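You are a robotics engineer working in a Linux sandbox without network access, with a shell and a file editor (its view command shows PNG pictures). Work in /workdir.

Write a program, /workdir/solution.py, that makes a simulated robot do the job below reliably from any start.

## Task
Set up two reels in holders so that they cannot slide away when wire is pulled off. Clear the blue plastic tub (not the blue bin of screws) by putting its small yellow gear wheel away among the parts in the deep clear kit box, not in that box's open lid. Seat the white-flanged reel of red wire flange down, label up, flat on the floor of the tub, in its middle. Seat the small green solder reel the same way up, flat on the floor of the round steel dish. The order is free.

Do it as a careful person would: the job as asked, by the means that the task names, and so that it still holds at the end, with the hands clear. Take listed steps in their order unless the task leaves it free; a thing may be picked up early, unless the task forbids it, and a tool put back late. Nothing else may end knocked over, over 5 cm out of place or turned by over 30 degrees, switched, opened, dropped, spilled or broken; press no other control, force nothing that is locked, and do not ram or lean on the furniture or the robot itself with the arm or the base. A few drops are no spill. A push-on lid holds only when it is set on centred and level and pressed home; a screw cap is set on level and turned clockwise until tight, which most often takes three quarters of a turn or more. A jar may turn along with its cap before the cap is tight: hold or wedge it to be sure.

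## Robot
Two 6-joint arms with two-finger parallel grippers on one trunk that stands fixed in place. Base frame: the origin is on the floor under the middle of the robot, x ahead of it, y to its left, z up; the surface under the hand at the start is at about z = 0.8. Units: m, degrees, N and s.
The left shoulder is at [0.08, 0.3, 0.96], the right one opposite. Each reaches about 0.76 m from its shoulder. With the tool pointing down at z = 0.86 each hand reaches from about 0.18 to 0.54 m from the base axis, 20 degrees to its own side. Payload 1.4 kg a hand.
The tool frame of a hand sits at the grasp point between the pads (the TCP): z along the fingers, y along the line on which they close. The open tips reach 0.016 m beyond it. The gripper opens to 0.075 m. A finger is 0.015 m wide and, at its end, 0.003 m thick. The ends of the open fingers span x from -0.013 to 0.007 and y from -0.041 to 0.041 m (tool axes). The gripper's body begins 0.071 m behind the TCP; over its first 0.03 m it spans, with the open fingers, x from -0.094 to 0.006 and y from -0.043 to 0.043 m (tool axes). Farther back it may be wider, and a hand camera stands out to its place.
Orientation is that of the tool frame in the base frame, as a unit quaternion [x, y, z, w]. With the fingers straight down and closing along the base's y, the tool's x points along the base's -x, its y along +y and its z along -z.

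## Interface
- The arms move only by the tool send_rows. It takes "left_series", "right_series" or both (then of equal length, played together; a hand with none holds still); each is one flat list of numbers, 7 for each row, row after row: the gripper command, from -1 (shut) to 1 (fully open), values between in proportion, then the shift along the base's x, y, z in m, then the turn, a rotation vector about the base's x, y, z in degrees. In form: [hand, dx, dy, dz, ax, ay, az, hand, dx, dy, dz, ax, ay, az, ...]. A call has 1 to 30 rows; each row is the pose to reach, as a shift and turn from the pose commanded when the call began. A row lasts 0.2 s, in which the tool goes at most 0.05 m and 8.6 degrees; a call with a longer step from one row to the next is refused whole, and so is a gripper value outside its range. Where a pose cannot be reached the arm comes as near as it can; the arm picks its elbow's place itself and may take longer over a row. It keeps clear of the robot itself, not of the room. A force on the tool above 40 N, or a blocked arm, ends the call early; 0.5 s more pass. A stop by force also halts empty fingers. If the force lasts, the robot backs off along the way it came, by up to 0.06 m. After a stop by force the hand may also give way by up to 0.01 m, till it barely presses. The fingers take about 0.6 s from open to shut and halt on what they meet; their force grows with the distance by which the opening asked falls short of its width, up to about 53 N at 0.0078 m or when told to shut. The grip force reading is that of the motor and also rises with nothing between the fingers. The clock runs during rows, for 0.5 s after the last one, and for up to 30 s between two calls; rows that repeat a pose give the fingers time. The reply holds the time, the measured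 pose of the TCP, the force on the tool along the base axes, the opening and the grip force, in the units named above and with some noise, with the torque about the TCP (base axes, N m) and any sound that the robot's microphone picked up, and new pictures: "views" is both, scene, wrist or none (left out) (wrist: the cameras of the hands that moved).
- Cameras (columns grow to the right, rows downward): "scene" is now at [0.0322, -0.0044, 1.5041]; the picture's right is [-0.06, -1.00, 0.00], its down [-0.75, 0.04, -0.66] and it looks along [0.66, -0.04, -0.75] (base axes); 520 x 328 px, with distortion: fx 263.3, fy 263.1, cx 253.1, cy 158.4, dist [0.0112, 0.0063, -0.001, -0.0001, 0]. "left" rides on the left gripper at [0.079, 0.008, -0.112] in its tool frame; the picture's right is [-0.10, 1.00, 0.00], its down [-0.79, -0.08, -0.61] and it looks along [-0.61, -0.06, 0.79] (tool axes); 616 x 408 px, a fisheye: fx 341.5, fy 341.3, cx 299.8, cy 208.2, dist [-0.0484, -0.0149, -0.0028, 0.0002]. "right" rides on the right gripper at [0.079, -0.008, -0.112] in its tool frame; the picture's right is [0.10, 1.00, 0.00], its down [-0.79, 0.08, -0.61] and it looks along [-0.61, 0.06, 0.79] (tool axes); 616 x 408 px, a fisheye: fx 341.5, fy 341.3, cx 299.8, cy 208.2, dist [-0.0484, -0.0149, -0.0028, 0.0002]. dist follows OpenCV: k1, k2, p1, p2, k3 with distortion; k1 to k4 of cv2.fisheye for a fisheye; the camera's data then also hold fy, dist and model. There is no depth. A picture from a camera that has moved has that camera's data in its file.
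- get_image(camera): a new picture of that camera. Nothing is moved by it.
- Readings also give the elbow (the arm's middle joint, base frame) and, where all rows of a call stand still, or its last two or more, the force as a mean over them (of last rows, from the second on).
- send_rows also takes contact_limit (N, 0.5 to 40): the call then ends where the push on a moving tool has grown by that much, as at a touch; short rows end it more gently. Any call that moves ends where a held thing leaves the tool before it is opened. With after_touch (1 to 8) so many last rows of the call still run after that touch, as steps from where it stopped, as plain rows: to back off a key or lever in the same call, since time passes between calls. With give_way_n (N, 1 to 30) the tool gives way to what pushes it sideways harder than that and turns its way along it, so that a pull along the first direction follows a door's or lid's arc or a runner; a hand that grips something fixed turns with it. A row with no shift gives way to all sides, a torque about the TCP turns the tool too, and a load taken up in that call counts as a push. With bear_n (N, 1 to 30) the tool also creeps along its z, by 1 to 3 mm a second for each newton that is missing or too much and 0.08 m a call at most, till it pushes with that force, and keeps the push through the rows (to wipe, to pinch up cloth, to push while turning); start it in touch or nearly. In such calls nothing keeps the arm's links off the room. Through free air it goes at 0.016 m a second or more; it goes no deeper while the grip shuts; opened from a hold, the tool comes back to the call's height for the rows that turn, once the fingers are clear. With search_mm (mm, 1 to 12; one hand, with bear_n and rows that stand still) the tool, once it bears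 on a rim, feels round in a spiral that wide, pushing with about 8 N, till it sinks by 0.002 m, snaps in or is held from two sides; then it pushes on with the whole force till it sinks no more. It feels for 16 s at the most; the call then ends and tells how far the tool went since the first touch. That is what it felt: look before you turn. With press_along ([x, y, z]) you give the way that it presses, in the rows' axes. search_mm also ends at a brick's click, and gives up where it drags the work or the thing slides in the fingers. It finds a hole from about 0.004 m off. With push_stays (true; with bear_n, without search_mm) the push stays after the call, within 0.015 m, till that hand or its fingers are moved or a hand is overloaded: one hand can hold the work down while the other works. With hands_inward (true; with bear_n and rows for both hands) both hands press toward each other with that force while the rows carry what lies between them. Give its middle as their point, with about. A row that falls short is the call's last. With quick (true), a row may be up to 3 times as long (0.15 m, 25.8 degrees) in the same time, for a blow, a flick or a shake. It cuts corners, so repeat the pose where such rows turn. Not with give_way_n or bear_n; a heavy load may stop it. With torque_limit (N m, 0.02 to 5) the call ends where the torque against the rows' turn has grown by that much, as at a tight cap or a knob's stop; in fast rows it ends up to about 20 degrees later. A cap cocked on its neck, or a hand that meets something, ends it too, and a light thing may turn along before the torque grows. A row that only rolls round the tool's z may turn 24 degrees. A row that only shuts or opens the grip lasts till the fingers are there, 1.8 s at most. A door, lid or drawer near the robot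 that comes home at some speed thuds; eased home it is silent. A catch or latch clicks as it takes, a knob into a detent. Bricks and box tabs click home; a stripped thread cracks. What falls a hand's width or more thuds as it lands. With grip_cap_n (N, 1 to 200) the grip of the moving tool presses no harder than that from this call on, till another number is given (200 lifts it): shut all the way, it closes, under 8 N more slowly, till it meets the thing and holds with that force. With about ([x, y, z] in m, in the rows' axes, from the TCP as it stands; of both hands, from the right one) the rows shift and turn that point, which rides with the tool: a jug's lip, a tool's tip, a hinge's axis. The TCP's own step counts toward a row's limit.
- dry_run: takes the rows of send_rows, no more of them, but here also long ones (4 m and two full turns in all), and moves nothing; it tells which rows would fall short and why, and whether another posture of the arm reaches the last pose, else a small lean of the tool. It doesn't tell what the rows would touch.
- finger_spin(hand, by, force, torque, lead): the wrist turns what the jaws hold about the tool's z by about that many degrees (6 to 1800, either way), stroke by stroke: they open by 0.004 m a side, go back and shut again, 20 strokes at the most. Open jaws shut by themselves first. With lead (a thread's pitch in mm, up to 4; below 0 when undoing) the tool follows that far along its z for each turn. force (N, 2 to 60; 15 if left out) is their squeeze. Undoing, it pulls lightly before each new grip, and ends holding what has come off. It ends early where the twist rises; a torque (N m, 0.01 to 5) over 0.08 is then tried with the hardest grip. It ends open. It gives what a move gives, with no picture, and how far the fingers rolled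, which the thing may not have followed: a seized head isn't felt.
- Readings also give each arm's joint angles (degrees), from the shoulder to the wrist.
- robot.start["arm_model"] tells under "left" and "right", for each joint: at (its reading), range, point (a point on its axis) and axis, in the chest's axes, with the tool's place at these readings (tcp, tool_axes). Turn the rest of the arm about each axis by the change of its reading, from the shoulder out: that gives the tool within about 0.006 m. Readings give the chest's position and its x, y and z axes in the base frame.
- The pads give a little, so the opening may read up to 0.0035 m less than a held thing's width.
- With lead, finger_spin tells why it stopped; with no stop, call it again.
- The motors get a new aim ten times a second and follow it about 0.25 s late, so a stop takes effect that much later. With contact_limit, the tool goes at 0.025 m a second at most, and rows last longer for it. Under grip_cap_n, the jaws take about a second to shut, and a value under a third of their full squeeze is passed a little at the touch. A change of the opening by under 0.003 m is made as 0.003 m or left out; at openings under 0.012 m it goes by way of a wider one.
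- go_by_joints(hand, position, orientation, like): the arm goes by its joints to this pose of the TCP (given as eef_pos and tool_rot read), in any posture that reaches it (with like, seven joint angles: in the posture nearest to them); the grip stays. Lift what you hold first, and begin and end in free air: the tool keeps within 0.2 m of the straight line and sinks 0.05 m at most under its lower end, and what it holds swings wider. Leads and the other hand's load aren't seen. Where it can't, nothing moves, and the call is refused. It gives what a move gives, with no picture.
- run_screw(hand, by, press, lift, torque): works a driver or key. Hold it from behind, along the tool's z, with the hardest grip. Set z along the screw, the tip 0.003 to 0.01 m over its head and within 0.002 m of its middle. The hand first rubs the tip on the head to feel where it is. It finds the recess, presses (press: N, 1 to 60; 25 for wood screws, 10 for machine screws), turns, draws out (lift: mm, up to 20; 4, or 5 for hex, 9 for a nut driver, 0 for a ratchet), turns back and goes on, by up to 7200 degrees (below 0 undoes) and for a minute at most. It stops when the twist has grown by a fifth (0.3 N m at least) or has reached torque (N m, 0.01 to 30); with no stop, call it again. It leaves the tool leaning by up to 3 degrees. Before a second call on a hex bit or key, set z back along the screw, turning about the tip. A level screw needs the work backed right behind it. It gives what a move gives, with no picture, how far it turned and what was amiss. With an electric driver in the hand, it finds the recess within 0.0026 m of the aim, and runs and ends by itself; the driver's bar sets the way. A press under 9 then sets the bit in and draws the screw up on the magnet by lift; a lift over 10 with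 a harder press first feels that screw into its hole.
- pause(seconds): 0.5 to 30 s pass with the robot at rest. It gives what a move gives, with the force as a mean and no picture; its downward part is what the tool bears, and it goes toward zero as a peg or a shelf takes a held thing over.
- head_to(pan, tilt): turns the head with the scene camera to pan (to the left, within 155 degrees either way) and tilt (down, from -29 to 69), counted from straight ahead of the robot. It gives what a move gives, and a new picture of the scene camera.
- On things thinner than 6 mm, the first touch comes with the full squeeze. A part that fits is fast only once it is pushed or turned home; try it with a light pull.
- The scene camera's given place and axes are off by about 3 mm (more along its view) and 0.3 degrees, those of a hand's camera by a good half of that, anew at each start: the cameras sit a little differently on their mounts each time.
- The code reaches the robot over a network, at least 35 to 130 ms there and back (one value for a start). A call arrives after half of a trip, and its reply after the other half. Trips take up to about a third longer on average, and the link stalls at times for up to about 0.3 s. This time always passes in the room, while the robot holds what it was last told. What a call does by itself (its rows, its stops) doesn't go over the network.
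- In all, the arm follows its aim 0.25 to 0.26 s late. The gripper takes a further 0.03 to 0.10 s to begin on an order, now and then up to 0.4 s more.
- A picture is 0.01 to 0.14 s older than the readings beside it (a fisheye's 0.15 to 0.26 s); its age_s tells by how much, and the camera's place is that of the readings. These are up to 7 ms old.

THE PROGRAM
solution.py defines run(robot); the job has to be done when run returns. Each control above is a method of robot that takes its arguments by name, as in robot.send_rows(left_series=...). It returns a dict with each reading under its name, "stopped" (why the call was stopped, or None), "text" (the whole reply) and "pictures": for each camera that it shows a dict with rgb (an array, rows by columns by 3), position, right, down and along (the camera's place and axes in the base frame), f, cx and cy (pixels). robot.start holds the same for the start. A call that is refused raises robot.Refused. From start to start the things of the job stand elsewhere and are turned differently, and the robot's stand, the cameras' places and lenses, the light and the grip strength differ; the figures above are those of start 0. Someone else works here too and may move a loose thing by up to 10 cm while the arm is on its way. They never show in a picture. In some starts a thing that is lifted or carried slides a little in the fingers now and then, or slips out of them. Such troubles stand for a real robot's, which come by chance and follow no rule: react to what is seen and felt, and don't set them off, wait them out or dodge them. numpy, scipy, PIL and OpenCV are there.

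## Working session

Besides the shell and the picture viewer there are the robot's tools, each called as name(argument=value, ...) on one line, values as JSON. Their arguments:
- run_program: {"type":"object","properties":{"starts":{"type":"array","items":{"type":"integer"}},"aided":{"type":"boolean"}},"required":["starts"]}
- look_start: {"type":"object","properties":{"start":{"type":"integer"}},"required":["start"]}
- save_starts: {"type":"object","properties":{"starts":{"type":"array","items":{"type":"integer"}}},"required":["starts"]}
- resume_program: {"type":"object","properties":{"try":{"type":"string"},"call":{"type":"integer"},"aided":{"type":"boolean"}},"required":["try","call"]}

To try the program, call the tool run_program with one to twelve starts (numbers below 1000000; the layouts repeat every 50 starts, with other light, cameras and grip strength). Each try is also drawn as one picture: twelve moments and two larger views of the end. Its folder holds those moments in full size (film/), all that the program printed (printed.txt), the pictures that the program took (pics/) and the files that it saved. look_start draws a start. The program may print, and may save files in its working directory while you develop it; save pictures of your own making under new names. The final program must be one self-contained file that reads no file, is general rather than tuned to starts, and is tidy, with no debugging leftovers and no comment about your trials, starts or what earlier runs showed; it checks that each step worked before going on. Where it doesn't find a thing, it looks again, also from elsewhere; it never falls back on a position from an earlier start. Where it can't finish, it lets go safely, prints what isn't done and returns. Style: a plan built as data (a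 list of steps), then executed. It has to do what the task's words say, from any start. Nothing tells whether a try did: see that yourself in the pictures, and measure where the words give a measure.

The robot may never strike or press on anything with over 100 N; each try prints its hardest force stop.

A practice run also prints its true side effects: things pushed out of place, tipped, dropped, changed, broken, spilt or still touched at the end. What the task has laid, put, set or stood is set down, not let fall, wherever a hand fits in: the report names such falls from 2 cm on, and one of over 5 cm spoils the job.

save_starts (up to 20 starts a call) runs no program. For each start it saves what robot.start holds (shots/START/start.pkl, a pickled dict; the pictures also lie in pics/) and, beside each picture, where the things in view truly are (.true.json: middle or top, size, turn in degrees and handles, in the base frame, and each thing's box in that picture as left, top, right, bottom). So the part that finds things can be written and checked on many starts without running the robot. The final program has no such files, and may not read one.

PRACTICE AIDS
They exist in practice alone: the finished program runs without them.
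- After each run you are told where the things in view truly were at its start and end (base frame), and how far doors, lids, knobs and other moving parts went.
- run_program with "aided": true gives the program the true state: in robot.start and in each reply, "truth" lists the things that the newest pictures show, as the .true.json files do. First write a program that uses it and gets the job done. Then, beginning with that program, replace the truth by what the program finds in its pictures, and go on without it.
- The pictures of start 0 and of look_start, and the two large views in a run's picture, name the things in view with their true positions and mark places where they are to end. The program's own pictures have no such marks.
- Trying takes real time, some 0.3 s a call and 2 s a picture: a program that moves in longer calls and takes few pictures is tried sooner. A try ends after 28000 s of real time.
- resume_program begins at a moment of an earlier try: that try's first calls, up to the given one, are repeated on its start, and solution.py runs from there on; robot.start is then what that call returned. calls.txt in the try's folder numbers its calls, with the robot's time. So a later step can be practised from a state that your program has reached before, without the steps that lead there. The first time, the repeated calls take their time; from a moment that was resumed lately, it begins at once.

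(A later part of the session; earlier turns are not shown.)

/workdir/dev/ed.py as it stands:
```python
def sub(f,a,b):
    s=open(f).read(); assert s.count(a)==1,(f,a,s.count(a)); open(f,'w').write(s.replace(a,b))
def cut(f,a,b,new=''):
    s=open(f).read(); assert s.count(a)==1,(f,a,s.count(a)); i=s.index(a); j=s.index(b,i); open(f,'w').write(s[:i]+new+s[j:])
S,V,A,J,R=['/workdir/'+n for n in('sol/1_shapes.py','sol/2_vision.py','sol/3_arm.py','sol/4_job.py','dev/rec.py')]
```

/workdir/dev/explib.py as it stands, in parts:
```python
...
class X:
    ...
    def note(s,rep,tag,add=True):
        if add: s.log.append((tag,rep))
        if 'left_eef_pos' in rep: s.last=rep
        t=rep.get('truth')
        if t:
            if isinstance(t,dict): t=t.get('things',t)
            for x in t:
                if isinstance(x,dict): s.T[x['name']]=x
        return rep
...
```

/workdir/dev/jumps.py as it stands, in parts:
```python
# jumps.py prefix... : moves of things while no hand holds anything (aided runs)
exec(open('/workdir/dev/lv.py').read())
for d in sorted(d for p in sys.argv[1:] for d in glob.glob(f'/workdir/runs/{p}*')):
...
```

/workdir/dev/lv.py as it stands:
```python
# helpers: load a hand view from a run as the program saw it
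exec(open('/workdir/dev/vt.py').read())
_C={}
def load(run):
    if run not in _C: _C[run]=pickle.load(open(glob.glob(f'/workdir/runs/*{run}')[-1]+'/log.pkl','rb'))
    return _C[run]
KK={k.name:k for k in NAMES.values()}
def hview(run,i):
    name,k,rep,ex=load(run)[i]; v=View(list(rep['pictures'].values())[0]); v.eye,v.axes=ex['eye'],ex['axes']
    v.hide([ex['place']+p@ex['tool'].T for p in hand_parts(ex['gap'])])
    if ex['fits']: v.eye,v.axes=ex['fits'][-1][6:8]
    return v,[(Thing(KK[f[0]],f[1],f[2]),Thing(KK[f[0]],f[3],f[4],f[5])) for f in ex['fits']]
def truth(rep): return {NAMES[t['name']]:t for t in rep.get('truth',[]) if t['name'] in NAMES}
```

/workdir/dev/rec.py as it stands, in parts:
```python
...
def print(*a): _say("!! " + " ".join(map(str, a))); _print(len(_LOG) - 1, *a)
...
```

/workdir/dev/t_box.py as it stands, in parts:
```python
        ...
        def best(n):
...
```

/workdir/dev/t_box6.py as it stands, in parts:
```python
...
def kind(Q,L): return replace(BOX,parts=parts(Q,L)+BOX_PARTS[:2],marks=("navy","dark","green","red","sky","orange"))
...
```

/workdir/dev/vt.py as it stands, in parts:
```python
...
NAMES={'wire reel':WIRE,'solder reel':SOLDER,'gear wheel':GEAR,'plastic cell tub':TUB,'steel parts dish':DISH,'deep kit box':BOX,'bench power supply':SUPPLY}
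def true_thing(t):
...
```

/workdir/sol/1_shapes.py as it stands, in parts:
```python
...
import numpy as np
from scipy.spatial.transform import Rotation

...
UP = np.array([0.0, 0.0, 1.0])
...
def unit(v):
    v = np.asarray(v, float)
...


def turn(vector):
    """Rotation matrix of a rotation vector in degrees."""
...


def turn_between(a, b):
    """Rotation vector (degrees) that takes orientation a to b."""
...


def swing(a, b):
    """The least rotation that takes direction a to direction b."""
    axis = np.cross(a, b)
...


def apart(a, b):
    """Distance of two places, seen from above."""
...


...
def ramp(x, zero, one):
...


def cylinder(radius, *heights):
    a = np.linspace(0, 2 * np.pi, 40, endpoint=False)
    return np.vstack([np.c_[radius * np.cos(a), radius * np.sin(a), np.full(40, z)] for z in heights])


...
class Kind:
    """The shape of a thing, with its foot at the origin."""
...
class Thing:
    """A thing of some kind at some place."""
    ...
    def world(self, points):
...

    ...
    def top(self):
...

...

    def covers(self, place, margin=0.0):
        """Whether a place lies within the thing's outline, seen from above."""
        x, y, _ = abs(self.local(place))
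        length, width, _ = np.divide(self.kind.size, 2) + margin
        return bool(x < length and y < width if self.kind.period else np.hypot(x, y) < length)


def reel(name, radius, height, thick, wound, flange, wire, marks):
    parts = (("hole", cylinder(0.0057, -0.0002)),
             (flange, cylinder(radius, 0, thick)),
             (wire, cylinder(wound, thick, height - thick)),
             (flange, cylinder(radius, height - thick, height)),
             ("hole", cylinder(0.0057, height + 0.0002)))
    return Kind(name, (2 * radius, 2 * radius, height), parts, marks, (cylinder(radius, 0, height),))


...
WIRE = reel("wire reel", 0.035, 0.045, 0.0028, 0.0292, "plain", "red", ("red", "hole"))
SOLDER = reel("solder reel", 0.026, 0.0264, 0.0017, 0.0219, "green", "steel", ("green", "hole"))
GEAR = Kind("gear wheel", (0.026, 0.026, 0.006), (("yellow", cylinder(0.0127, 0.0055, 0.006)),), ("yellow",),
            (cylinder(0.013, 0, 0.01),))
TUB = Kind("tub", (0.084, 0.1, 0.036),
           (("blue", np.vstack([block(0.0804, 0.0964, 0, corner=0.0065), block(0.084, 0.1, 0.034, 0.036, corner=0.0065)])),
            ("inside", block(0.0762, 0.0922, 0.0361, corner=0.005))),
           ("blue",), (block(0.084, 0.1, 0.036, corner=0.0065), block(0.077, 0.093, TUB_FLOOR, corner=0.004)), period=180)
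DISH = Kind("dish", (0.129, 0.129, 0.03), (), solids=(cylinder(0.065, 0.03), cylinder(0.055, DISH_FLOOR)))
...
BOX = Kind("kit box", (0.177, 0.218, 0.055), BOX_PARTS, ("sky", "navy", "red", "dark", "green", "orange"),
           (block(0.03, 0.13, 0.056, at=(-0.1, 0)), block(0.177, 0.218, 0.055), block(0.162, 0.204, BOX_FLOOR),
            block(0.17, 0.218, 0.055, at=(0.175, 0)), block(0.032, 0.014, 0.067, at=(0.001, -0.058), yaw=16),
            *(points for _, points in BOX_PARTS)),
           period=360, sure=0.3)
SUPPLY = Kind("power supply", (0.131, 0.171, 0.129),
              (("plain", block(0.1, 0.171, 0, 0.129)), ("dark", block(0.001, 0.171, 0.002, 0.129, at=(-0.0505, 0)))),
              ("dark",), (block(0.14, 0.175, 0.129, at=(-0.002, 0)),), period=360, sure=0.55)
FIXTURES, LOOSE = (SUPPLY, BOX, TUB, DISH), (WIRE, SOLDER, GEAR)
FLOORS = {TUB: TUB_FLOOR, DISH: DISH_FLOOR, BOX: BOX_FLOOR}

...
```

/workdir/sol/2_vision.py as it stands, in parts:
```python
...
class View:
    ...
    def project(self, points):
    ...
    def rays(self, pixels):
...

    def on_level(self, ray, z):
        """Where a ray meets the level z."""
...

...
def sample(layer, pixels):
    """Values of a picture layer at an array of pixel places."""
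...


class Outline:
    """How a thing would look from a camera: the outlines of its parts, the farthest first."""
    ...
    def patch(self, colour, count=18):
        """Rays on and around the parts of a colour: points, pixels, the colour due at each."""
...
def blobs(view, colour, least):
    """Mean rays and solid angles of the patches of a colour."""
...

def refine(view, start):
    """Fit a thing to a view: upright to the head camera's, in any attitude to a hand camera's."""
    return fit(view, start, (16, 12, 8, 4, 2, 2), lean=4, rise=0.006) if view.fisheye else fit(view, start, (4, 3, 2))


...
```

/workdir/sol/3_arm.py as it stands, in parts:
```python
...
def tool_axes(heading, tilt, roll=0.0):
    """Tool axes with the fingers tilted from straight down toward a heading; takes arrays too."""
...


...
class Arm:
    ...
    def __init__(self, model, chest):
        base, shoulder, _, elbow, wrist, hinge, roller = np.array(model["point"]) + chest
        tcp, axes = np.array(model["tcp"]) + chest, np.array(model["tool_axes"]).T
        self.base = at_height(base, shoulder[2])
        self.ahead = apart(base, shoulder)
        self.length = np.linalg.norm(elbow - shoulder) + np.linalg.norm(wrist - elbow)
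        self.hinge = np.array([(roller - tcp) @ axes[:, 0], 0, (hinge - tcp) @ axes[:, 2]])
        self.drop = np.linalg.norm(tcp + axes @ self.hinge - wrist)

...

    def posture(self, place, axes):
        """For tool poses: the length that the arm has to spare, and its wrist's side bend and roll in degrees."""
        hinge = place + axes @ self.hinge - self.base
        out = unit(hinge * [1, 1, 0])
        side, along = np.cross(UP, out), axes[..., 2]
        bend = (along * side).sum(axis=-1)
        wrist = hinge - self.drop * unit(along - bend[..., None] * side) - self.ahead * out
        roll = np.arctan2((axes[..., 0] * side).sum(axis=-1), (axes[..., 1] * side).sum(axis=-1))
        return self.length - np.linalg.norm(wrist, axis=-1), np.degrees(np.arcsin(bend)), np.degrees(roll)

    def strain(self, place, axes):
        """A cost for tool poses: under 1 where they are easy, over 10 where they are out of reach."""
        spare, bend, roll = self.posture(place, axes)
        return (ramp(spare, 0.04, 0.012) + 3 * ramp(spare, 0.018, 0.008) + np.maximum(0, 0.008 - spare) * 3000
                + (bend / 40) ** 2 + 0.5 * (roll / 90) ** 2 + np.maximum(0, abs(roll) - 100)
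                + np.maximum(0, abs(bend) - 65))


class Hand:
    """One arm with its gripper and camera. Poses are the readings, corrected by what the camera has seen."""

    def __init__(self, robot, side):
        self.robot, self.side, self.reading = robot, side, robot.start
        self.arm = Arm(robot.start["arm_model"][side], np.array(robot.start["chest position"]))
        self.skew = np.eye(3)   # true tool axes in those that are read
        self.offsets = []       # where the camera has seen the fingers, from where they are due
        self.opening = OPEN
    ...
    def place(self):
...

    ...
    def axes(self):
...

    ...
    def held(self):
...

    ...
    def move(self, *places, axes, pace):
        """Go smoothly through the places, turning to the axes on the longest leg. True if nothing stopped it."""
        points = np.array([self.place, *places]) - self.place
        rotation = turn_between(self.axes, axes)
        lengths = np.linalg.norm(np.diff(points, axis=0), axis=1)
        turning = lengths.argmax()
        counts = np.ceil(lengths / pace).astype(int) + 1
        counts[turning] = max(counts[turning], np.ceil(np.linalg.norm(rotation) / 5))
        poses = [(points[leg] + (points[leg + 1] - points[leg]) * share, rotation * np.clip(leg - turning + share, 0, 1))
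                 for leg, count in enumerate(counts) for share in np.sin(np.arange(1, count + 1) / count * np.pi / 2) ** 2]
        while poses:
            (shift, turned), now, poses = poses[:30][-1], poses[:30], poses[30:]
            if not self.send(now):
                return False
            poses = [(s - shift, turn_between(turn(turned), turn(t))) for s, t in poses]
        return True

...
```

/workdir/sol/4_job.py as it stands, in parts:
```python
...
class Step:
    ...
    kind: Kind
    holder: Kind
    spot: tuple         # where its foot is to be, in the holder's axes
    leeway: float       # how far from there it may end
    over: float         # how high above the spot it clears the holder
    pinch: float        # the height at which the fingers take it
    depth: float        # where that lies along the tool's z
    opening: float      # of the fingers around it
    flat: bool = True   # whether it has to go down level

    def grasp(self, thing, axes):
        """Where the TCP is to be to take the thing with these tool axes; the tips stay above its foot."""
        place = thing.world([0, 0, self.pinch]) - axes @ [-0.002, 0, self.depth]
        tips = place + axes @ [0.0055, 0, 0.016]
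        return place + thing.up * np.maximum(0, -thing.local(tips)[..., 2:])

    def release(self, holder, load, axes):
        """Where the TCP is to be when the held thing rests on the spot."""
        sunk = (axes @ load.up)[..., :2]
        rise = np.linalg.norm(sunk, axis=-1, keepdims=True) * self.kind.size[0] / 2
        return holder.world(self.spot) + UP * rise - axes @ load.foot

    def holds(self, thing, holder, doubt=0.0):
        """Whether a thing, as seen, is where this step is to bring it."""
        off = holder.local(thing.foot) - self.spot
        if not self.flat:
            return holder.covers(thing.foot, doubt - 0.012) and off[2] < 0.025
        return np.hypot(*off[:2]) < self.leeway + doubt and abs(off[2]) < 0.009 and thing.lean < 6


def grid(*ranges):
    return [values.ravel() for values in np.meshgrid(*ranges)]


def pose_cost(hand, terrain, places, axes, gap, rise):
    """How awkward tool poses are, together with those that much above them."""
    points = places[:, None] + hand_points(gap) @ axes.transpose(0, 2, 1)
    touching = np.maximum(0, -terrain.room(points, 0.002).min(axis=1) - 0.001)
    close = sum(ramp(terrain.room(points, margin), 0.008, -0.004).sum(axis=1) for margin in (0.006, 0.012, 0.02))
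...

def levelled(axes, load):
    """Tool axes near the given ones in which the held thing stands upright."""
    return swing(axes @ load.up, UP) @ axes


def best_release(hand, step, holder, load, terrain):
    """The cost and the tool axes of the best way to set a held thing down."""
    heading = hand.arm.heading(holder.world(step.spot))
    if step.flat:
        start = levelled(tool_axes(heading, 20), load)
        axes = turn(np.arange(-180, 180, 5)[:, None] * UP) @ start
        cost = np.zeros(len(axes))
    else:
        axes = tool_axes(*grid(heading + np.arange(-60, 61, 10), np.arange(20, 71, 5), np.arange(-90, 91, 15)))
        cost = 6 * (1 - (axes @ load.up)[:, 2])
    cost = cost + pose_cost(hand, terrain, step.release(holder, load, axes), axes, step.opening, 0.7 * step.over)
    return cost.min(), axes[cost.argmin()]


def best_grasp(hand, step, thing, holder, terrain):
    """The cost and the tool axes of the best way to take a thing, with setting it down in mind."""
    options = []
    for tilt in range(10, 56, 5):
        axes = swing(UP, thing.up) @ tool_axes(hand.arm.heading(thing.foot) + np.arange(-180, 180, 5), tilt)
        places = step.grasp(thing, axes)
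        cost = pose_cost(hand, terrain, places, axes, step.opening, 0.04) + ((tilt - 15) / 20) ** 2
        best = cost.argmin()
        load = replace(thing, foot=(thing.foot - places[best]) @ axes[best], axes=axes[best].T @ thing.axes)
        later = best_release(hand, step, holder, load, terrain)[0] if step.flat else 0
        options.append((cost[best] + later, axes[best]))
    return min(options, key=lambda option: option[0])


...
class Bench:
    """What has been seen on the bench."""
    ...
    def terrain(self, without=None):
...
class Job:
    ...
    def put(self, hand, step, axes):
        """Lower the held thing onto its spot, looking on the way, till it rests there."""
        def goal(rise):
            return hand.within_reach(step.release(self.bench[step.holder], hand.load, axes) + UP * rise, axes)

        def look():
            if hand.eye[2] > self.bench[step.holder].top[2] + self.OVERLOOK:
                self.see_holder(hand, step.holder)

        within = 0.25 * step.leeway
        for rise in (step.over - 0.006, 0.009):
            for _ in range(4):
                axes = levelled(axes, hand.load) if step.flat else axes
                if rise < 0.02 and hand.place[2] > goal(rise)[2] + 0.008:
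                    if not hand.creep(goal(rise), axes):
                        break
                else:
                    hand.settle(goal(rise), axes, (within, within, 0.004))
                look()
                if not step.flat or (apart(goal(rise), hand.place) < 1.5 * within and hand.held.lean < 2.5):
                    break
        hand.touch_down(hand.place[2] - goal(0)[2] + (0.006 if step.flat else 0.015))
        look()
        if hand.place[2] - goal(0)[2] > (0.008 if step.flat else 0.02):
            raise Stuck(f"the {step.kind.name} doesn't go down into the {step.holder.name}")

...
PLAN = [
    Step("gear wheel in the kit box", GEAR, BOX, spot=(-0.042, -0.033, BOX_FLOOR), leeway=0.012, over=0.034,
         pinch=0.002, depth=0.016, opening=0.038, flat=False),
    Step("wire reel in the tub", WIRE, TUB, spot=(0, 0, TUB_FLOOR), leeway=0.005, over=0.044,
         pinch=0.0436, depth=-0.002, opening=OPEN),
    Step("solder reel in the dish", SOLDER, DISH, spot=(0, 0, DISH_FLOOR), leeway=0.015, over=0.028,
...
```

```bash
cd /workdir && cp -r sol tmp/sol_012 && cat > tmp/e.py <<'E'
exec(open('/workdir/dev/ed.py').read())
# ---- shapes
sub(S,'''    def covers(self, place''','''    def flipped(self):
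        """The same reel with its other flange as the top."""
        return replace(self, foot=self.top, axes=self.axes * [1, -1, -1])

    def covers(self, place''')
sub(S,'''FIXTURES, LOOSE = (SUPPLY, BOX, TUB, DISH), (WIRE, SOLDER, GEAR)
''','''BARE = Kind("bare bench", (0.1, 0.1, 0.0), ())
FIXTURES, REELS, LOOSE = (SUPPLY, BOX, TUB, DISH), (WIRE, SOLDER), (WIRE, SOLDER, GEAR)
''')
sub(S,'''def reel(name''','''def resting_height(kind, up):
    """How high above its lowest point a round thing has its middle, for a direction of its axis."""
    return abs(up[..., 2]) * kind.size[2] / 2 + np.linalg.norm(up[..., :2], axis=-1) * kind.size[0] / 2


def reel(name''')
# ---- vision
sub(V,'''def refine(view, start):''','''def slid_onto(view, thing):
    """A thing shifted across the picture to where its first mark meets it best."""
    colour = thing.kind.marks[0]
    _, pixels, due = Outline(view, thing).patch(colour)
    on, centre = due == colour, view.project(thing.middle)
    if not on.any():
        return thing
    shifts = np.stack(grid(*[np.linspace(-0.5, 0.5, 13)] * 2), axis=-1) * np.ptp(pixels, axis=0).max()
    has = sample(view.share(colour), pixels + shifts[:, None])
    contrast = has[:, on].mean(axis=1) - has[:, ~on].mean(axis=1)
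    middle = view.on_level(view.rays(centre + shifts[contrast.argmax()])[0], thing.middle[2])
    return replace(thing, foot=thing.foot + middle - thing.middle, score=float(contrast.max()))


def fallen_guesses(view, kind, z, around, span):
    """Rough poses for a reel that leans or lies on its side at the level z, within a span around a place."""
    ups = [turn(UP * heading) @ turn([0, lean, 0]) @ UP for lean, headings in ((22, 8), (45, 12), (68, 16), (90, 24))
           for heading in np.arange(0, 180 if lean == 90 else 360, 360 / headings)]
    guesses = []
    for ray, _ in sorted(blobs(view, kind.marks[0], 100), key=lambda blob: -blob[1])[:4]:
        if apart(view.on_level(ray, z + kind.size[2] / 2), around) < span:
            posed = [Thing(kind, view.on_level(ray, z + resting_height(kind, up)) - up * kind.size[2] / 2, swing(UP, up))
                     for up in ups]
            posed = [slid_onto(view, thing) for thing in posed]
            guesses += sorted(posed, key=lambda thing: -thing.score)[:8]
    return guesses


def label_shows(view, reel):
    """Whether there is print on a reel's top flange."""
    inner, outer = 0.009, reel.kind.size[0] / 2 - 0.004
    rings = np.array([reel.world(cylinder(radius, reel.kind.size[2], count=120)) for radius in np.linspace(inner, outer, 20)])
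    grey = np.log(sample(view.grey, view.project(rings).reshape(20, -1, 2)) + 0.05)
    return float(np.percentile(abs(grey - median_filter(grey, (1, 51), mode="wrap")), 95))


def refine(view, start):''')
sub(S,'''def cylinder(radius, *heights):
    a = np.linspace(0, 2 * np.pi, 40, endpoint=False)
    return np.vstack([np.c_[radius * np.cos(a), radius * np.sin(a), np.full(40, z)] for z in heights])
''','''def grid(*ranges):
    return [values.ravel() for values in np.meshgrid(*ranges)]


def cylinder(radius, *heights, count=40):
    a = np.linspace(0, 2 * np.pi, count, endpoint=False)
    return np.vstack([np.c_[radius * np.cos(a), radius * np.sin(a), np.full(count, z)] for z in heights])
''')
sub(S,"from scipy.spatial","from scipy.ndimage import median_filter\nfrom scipy.spatial")
sub(J,'''def grid(*ranges):
    return [values.ravel() for values in np.meshgrid(*ranges)]


''','')
# ---- arm
sub(A,'''        self.length = np.linalg.norm(elbow - shoulder) + np.linalg.norm(wrist - elbow)
''','''        self.upper, self.fore = np.linalg.norm(elbow - shoulder), np.linalg.norm(wrist - elbow)
        self.most_nod = model["range"][4][1] - model["at"][4] + np.degrees(np.arccos(unit(wrist - elbow) @ axes[:, 2]))
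''')
cut(A,'    def posture(self','class Hand:','''    def posture(self, place, axes):
        """For tool poses: the length that the arm has to spare, and its wrist's nod, side bend and roll in degrees."""
        def dip(way):
            return np.arctan2(-way[..., 2], (way * out).sum(axis=-1))

        hinge = place + axes @ self.hinge - self.base
        out = unit(hinge * [1, 1, 0])
        side, along = np.cross(UP, out), axes[..., 2]
        bend = (along * side).sum(axis=-1)
        wrist = hinge - self.drop * unit(along - bend[..., None] * side) - self.ahead * out
        span = np.linalg.norm(wrist, axis=-1)
        fold = np.arccos(np.clip((self.fore ** 2 + span ** 2 - self.upper ** 2) / (2 * self.fore * span), -1, 1))
        roll = np.arctan2((axes[..., 0] * side).sum(axis=-1), (axes[..., 1] * side).sum(axis=-1))
        return self.upper + self.fore - span, *np.degrees([dip(along) - dip(wrist) - fold, np.arcsin(bend), roll])

    def strain(self, place, axes):
        """A cost for tool poses: under 1 where they are easy, over 10 where they are out of reach."""
        spare, nod, bend, roll = self.posture(place, axes)
        return (ramp(spare, 0.04, 0.012) + 3 * ramp(spare, 0.018, 0.008) + np.maximum(0, 0.008 - spare) * 3000
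                + (bend / 40) ** 2 + 0.5 * (roll / 90) ** 2 + np.maximum(0, abs(roll) - 100)
                + np.maximum(0, abs(bend) - 65) + 2 * np.maximum(0, nod - self.most_nod + 8))


''')
cut(A,'        """Go smoothly through the places','        while poses:','''        """Go smoothly through the places, turning to the axes on the way to the first. True if nothing stopped it."""
        points = np.array([self.place, *places]) - self.place
        rotation = turn_between(self.axes, axes)
        counts = np.ceil(np.linalg.norm(np.diff(points, axis=0), axis=1) / pace).astype(int) + 1
        counts[0] = max(counts[0], np.ceil(np.linalg.norm(rotation) / 5))
        poses = [(points[leg] + (points[leg + 1] - points[leg]) * share, rotation * min(leg + share, 1))
                 for leg, count in enumerate(counts) for share in np.sin(np.arange(1, count + 1) / count * np.pi / 2) ** 2]
''')
# ---- steps
sub(J,'''    flat: bool = True   # whether it has to go down level
''','''    flat: bool = True   # whether it has to go down level
    lying: bool = False     # whether it is to lie on its side instead of standing
''')
cut(J,'    def release(self','    def holds(','''    def release(self, holder, load, axes):
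        """Where the TCP is to be when the held thing rests on the spot."""
        return holder.world(self.spot) + UP * resting_height(self.kind, axes @ load.up)[..., None] - axes @ load.middle

    def levelled(self, axes, load):
        """Tool axes near the given ones in which the held thing is level."""
        up = axes @ load.up
        return swing(up, unit(up * [1, 1, 0]) if self.lying else UP) @ axes if self.flat else axes

''')
cut(J,'def levelled(axes, load):','def best_release')
sub(J,"start = levelled(tool_axes(heading, 20), load)","start = step.levelled(tool_axes(heading, 20), load)")
sub(J,"axes = levelled(axes, hand.load) if step.flat else axes","axes = step.levelled(axes, hand.load)")
sub(J,"if not step.flat or (apart(goal(rise), hand.place) < 1.5 * within and hand.held.lean < 2.5):","askew = np.linalg.norm(turn_between(hand.axes, step.levelled(hand.axes, hand.load)))\n                if not step.flat or (apart(goal(rise), hand.place) < 1.5 * within and askew < 2.5):")
sub(J,"    for tilt in range(10, 56, 5):\n","    for tilt in range(-60 if step.holder is BARE else 10, 61, 5):\n")
sub(J,"cost = pose_cost(hand, terrain, places, axes, step.opening, 0.04) + ((tilt - 15) / 20) ** 2\n","cost = (pose_cost(hand, terrain, places, axes, step.opening, 0.04) + ((abs(tilt) - 15) / 20) ** 2\n                + (axes[:, 2, 1] / 0.25) ** 2)\n")
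E
python3 tmp/e.py && cat > dev/t_turn.py <<'E'
exec(open('/workdir/dev/lv.py').read())
d=load('012_start4')[0][2]
class Rb: start=d
hs=[Hand(Rb,x) for x in('left','right')]
# check nod against readings
L=load('012_start4')
for i in (8,44,100,177,217):
    r=L[i][2]
    for h in hs:
        if 'left_eef_pos' in r: h.reading=r; print(h.side[0],round(h.arm.most_nod-h.arm.posture(h.place,h.axes)[1]),round(88-r[h.side+'_joint angles'][4]),end='; ')
print()
b=Bench()
for t in d['truth']:
    if t['name'] in NAMES and NAMES[t['name']] in FIXTURES: b.things[NAMES[t['name']]]=true_thing(t)
for step,places in((PLAN[2],[(.375,.077,.814),(.33,.2,.8),(.52,.2,.8)]),(PLAN[1],[(.38,-.14,.8),(.36,-.3,.8),(.48,-.13,.804)])):
  for p in places:
    out=[]
    for hd in list(range(0,360,30))+[None]:
        up=turn(UP*hd)@[1,0,0] if hd is not None else UP
        th=Thing(step.kind,np.array(p)+UP*resting_height(step.kind,up)-up*step.kind.size[2]/2,swing(UP,up))
        st=replace(step,holder=BARE,spot=(0,0,0),over=.03,lying=hd is None)
        spot=Thing(BARE,np.array([.38,.2 if p[1]>0 else -.27,.8]))
        c=[best_grasp(h,st,th,spot,b.terrain()) for h in hs]; k=int(c[1][0]<c[0][0])
        rel=np.degrees(np.arcsin(c[k][1][:,0]@up))
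        out.append(f"{hd}:{'lr'[k]}{min(c[k][0],99):.0f}/{-rel:.0f}")
    print(step.kind.name,p,' '.join(out))
E
time python3 dev/t_turn.py
```

```text
l 12 12; r 29 29; l 12 12; r 60 60; l 12 12; r 53 53; l 42 42; r 10 10; l 12 12; r 32 32; 
solder reel (0.375, 0.077, 0.814) 0:l76/60 30:l20/55 60:l6/40 90:l7/-30 120:l4/-30 150:l3/-30 180:l5/-30 210:l7/-35 240:l8/50 270:l31/55 300:r8/55 330:r12/50 None:l5/45
solder reel (0.33, 0.2, 0.8) 0:l21/60 30:l5/55 60:l4/45 90:l5/45 120:l5/-35 150:l2/-35 180:l3/-35 210:l6/-35 240:l5/45 270:l6/55 300:l13/60 330:l28/60 None:l2/-35
solder reel (0.52, 0.2, 0.8) 0:r99/-60 30:l99/-60 60:l10/55 90:l6/45 120:l5/-35 150:l2/-35 180:l2/-35 210:l6/-45 240:l7/55 270:l19/60 300:r37/60 330:r95/-55 None:l3/-35
wire reel (0.38, -0.14, 0.8) 0:r74/60 30:l13/60 60:l11/55 90:r7/55 120:r5/40 150:r6/40 180:r3/-30 210:r1/-30 240:r4/-35 270:r7/40 300:r8/50 330:r7/60 None:r2/-30
wire reel (0.36, -0.3, 0.8) 0:r43/60 30:r13/60 60:r5/50 90:r4/40 120:r5/40 150:r4/-35 180:r1/-30 210:r4/-35 240:r5/40 270:r4/40 300:r6/55 330:r13/60 None:r1/-30
wire reel (0.48, -0.13, 0.804) 0:r99/-60 30:l50/60 60:l36/60 90:r35/60 120:r20/40 150:r15/-25 180:r7/-40 210:r10/-30 240:r15/-30 270:r22/-25 300:r21/60 330:r47/60 None:r5/40
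real	0m21.384s
user	0m20.865s
sys	0m0.592s
```

```bash
cd /workdir && cat sol/1_shapes.py
```

```text
"""Clear the gear wheel out of the tub and seat two reels in their holders.

Things are found by fitting simple coloured shapes to the pictures: roughly
with the head camera, then exactly, relative to the fingers, with the camera
of the hand that works. The job itself is the list PLAN at the end.
"""
from copy import copy
from dataclasses import dataclass, field, replace

import cv2
import numpy as np
from scipy.ndimage import median_filter
from scipy.spatial.transform import Rotation

TABLE = 0.8
UP = np.array([0.0, 0.0, 1.0])


# ------------------------------------------------------------------ geometry

def unit(v):
    v = np.asarray(v, float)
    return v / (np.linalg.norm(v, axis=-1, keepdims=True) + 1e-12)


def turn(vector):
    """Rotation matrix of a rotation vector in degrees."""
    return Rotation.from_rotvec(vector, degrees=True).as_matrix()


def turn_between(a, b):
    """Rotation vector (degrees) that takes orientation a to b."""
    return Rotation.from_matrix(b @ a.T).as_rotvec(degrees=True)


def swing(a, b):
    """The least rotation that takes direction a to direction b."""
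    axis = np.cross(a, b)
    return turn(unit(axis) * np.degrees(np.arctan2(np.linalg.norm(axis), np.dot(a, b))))


def apart(a, b):
    """Distance of two places, seen from above."""
    return float(np.hypot(a[0] - b[0], a[1] - b[1]))


def at_height(place, z):
    return np.array([place[0], place[1], z])


def ramp(x, zero, one):
    return np.clip((x - zero) / (one - zero), 0.0, 1.0)


def grid(*ranges):
    return [values.ravel() for values in np.meshgrid(*ranges)]


def cylinder(radius, *heights, count=40):
    a = np.linspace(0, 2 * np.pi, count, endpoint=False)
    return np.vstack([np.c_[radius * np.cos(a), radius * np.sin(a), np.full(count, z)] for z in heights])


def block(length, width, *heights, corner=0.0005, at=(0.0, 0.0), yaw=0.0, pitch=0.0):
    """Corners of a block with rounded upright edges."""
    a = np.radians([quarter + k for quarter in (0, 90, 180, 270) for k in (1, 30, 60, 89)])
    way = np.c_[np.cos(a), np.sin(a)]
    outline = np.sign(way) * [length / 2 - corner, width / 2 - corner] + corner * way
    middle = np.mean(heights)
    points = np.vstack([np.c_[outline, np.full(16, z - middle)] for z in heights])
    return points @ (turn(UP * yaw) @ turn([pitch, 0, 0])).T + [at[0], at[1], middle]


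def cord(radius, *places):
    """The straight pieces of a cord that runs through some places."""
    ball = radius * np.vstack([np.eye(3), -np.eye(3)])
    return [np.vstack([ball + a, ball + b]) for a, b in zip(places, places[1:])]


# -------------------------------------------------------------------- things

@dataclass(frozen=True, eq=False)
class Kind:
    """The shape of a thing, with its foot at the origin."""
    name: str
    size: tuple             # length, width, height
    parts: tuple            # what is seen of it: convex parts as (colour, points)
    marks: tuple = ()       # colours to know it by; the first is searched for
    solids: tuple = ()      # what a hand may hit: convex plateaus, the later on or within the earlier
    period: float = 0.0     # turn after which it looks the same; 0 for a round thing
    sure: float = 0.4       # least score at which it counts as seen


@dataclass
class Thing:
    """A thing of some kind at some place."""
    kind: Kind
    foot: np.ndarray
    axes: np.ndarray = field(default_factory=lambda: np.eye(3))
    score: float = 0.0      # how well its colours were seen
    support: float = 0.0    # how well its borders were

    def world(self, points):
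        return np.asarray(points) @ self.axes.T + self.foot

    def local(self, points):
        return (np.asarray(points) - self.foot) @ self.axes

    @property
    def up(self):
        return self.axes[:, 2]

    @property
    def top(self):
        return self.world([0, 0, self.kind.size[2]])

    @property
    def middle(self):
        return self.world([0, 0, self.kind.size[2] / 2])

    @property
    def lean(self):
        return float(np.degrees(np.arccos(np.clip(self.up[2], -1, 1))))

    def flipped(self):
        """The same reel with its other flange as the top."""
        return replace(self, foot=self.top, axes=self.axes * [1, -1, -1])

    def covers(self, place, margin=0.0):
        """Whether a place lies within the thing's outline, seen from above."""
        x, y, _ = abs(self.local(place))
        length, width, _ = np.divide(self.kind.size, 2) + margin
        return bool(x < length and y < width if self.kind.period else np.hypot(x, y) < length)


def resting_height(kind, up):
    """How high above its lowest point a round thing has its middle, for a direction of its axis."""
    return abs(up[..., 2]) * kind.size[2] / 2 + np.linalg.norm(up[..., :2], axis=-1) * kind.size[0] / 2


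def reel(name, radius, height, thick, wound, flange, wire, marks):
    parts = (("hole", cylinder(0.0057, -0.0002)),
             (flange, cylinder(radius, 0, thick)),
             (wire, cylinder(wound, thick, height - thick)),
             (flange, cylinder(radius, height - thick, height)),
             ("hole", cylinder(0.0057, height + 0.0002)))
    return Kind(name, (2 * radius, 2 * radius, height), parts, marks, (cylinder(radius, 0, height),))


TUB_FLOOR, DISH_FLOOR, BOX_FLOOR = 0.004, 0.014, 0.038
WIRE = reel("wire reel", 0.035, 0.045, 0.0028, 0.0292, "plain", "red", ("red", "hole"))
SOLDER = reel("solder reel", 0.026, 0.0264, 0.0017, 0.0219, "green", "steel", ("green", "hole"))
GEAR = Kind("gear wheel", (0.026, 0.026, 0.006), (("yellow", cylinder(0.0127, 0.0055, 0.006)),), ("yellow",),
            (cylinder(0.013, 0, 0.01),))
TUB = Kind("tub", (0.084, 0.1, 0.036),
           (("blue", np.vstack([block(0.0804, 0.0964, 0, corner=0.0065), block(0.084, 0.1, 0.034, 0.036, corner=0.0065)])),
            ("inside", block(0.0762, 0.0922, 0.0361, corner=0.005))),
           ("blue",), (block(0.084, 0.1, 0.036, corner=0.0065), block(0.077, 0.093, TUB_FLOOR, corner=0.004)), period=180)
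DISH = Kind("dish", (0.129, 0.129, 0.03), (), solids=(cylinder(0.065, 0.03), cylinder(0.055, DISH_FLOOR)))
DISH_RINGS = ((0.0635, 0.03), (0.0545, 0.013))      # radius and height of its rim and of its floor's edge
SERVO_LEAD = cord(0.0014, (-0.081, -0.0414, 0.0594), (-0.07, -0.0493, 0.0576), (-0.0646, -0.0655, 0.058),
                  (-0.0535, -0.0726, 0.0588), (-0.0365, -0.0794, 0.0607), (-0.015, -0.0848, 0.0652),
                  (0.0022, -0.0798, 0.0684), (0.018, -0.068, 0.0698))
BOX_PARTS = (("sky", block(0.041, 0.043, 0.052, at=(0.018, 0.031), yaw=13, pitch=16)),          # keypad
             ("pink", block(0.042, 0.013, 0.044, at=(0.027, 0.001), yaw=13, pitch=16)),
             ("navy", block(0.023, 0.012, 0.038, 0.058, at=(0.001, -0.058), yaw=16)),           # servo
             ("red", block(0.026, 0.015, 0.038, 0.054, at=(-0.024, 0.043), yaw=10)),            # buzzer
             ("dark", block(0.016, 0.019, 0.038, 0.055, at=(-0.0105, 0.004), yaw=13)),          # relay
             ("dark", block(0.004, 0.035, 0.038, 0.064, at=(-0.069, 0.018))),                   # joystick
             ("dark", block(0.02, 0.021, 0.043, 0.061, at=(-0.056, 0.016), corner=0.004)),
             ("dark", block(0.014, 0.008, 0.0555, 0.0585, at=(-0.0894, -0.0403), yaw=10)),      # plug
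             ("green", block(0.002, 0.0345, 0.038, 0.062, at=(-0.062, 0.072))),                 # circuit board
             *(("orange", piece) for piece in SERVO_LEAD))
BOX = Kind("kit box", (0.177, 0.218, 0.055), BOX_PARTS, ("sky", "navy", "red", "dark", "green", "orange"),
           (block(0.03, 0.13, 0.056, at=(-0.1, 0)), block(0.177, 0.218, 0.055), block(0.162, 0.204, BOX_FLOOR),
            block(0.17, 0.218, 0.055, at=(0.175, 0)), block(0.032, 0.014, 0.067, at=(0.001, -0.058), yaw=16),
            *(points for _, points in BOX_PARTS)),
           period=360, sure=0.3)
SUPPLY = Kind("power supply", (0.131, 0.171, 0.129),
              (("plain", block(0.1, 0.171, 0, 0.129)), ("dark", block(0.001, 0.171, 0.002, 0.129, at=(-0.0505, 0)))),
              ("dark",), (block(0.14, 0.175, 0.129, at=(-0.002, 0)),), period=360, sure=0.55)
BARE = Kind("bare bench", (0.1, 0.1, 0.0), ())
FIXTURES, REELS, LOOSE = (SUPPLY, BOX, TUB, DISH), (WIRE, SOLDER), (WIRE, SOLDER, GEAR)
FLOORS = {TUB: TUB_FLOOR, DISH: DISH_FLOOR, BOX: BOX_FLOOR}


def finger_tips(gap):
    """The ends of both fingers, in the tool's axes."""
    tip = np.array([[0.0055, 0, 0.016], [-0.005, 0, 0.016], [0.0055, 0.003, 0.016], [-0.005, 0.003, 0.016],
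                    [-0.018, 0, -0.001], [0.006, 0, -0.001], [0.006, 0.008, -0.001]]) + [0, gap / 2 + 0.0003, 0]
    return Kind("fingers", (0.02, gap, 0.016), (("dark", tip), ("dark", tip * [1, -1, 1])), ("dark",))


def hand_parts(gap):
    """Convex parts that together cover what a hand's camera sees of the hand."""
    tip = finger_tips(gap).parts[0][1]
    root = np.array([[x, gap / 2 + y, -0.055] for x in (-0.075, 0.006) for y in (0, 0.034)])
    finger = np.vstack([tip[4:], root])
    body = block(0.1, 0.15, -0.1, -0.052, at=(-0.044, 0))
    return [tip, finger, tip * [1, -1, 1], finger * [1, -1, 1], body]
```

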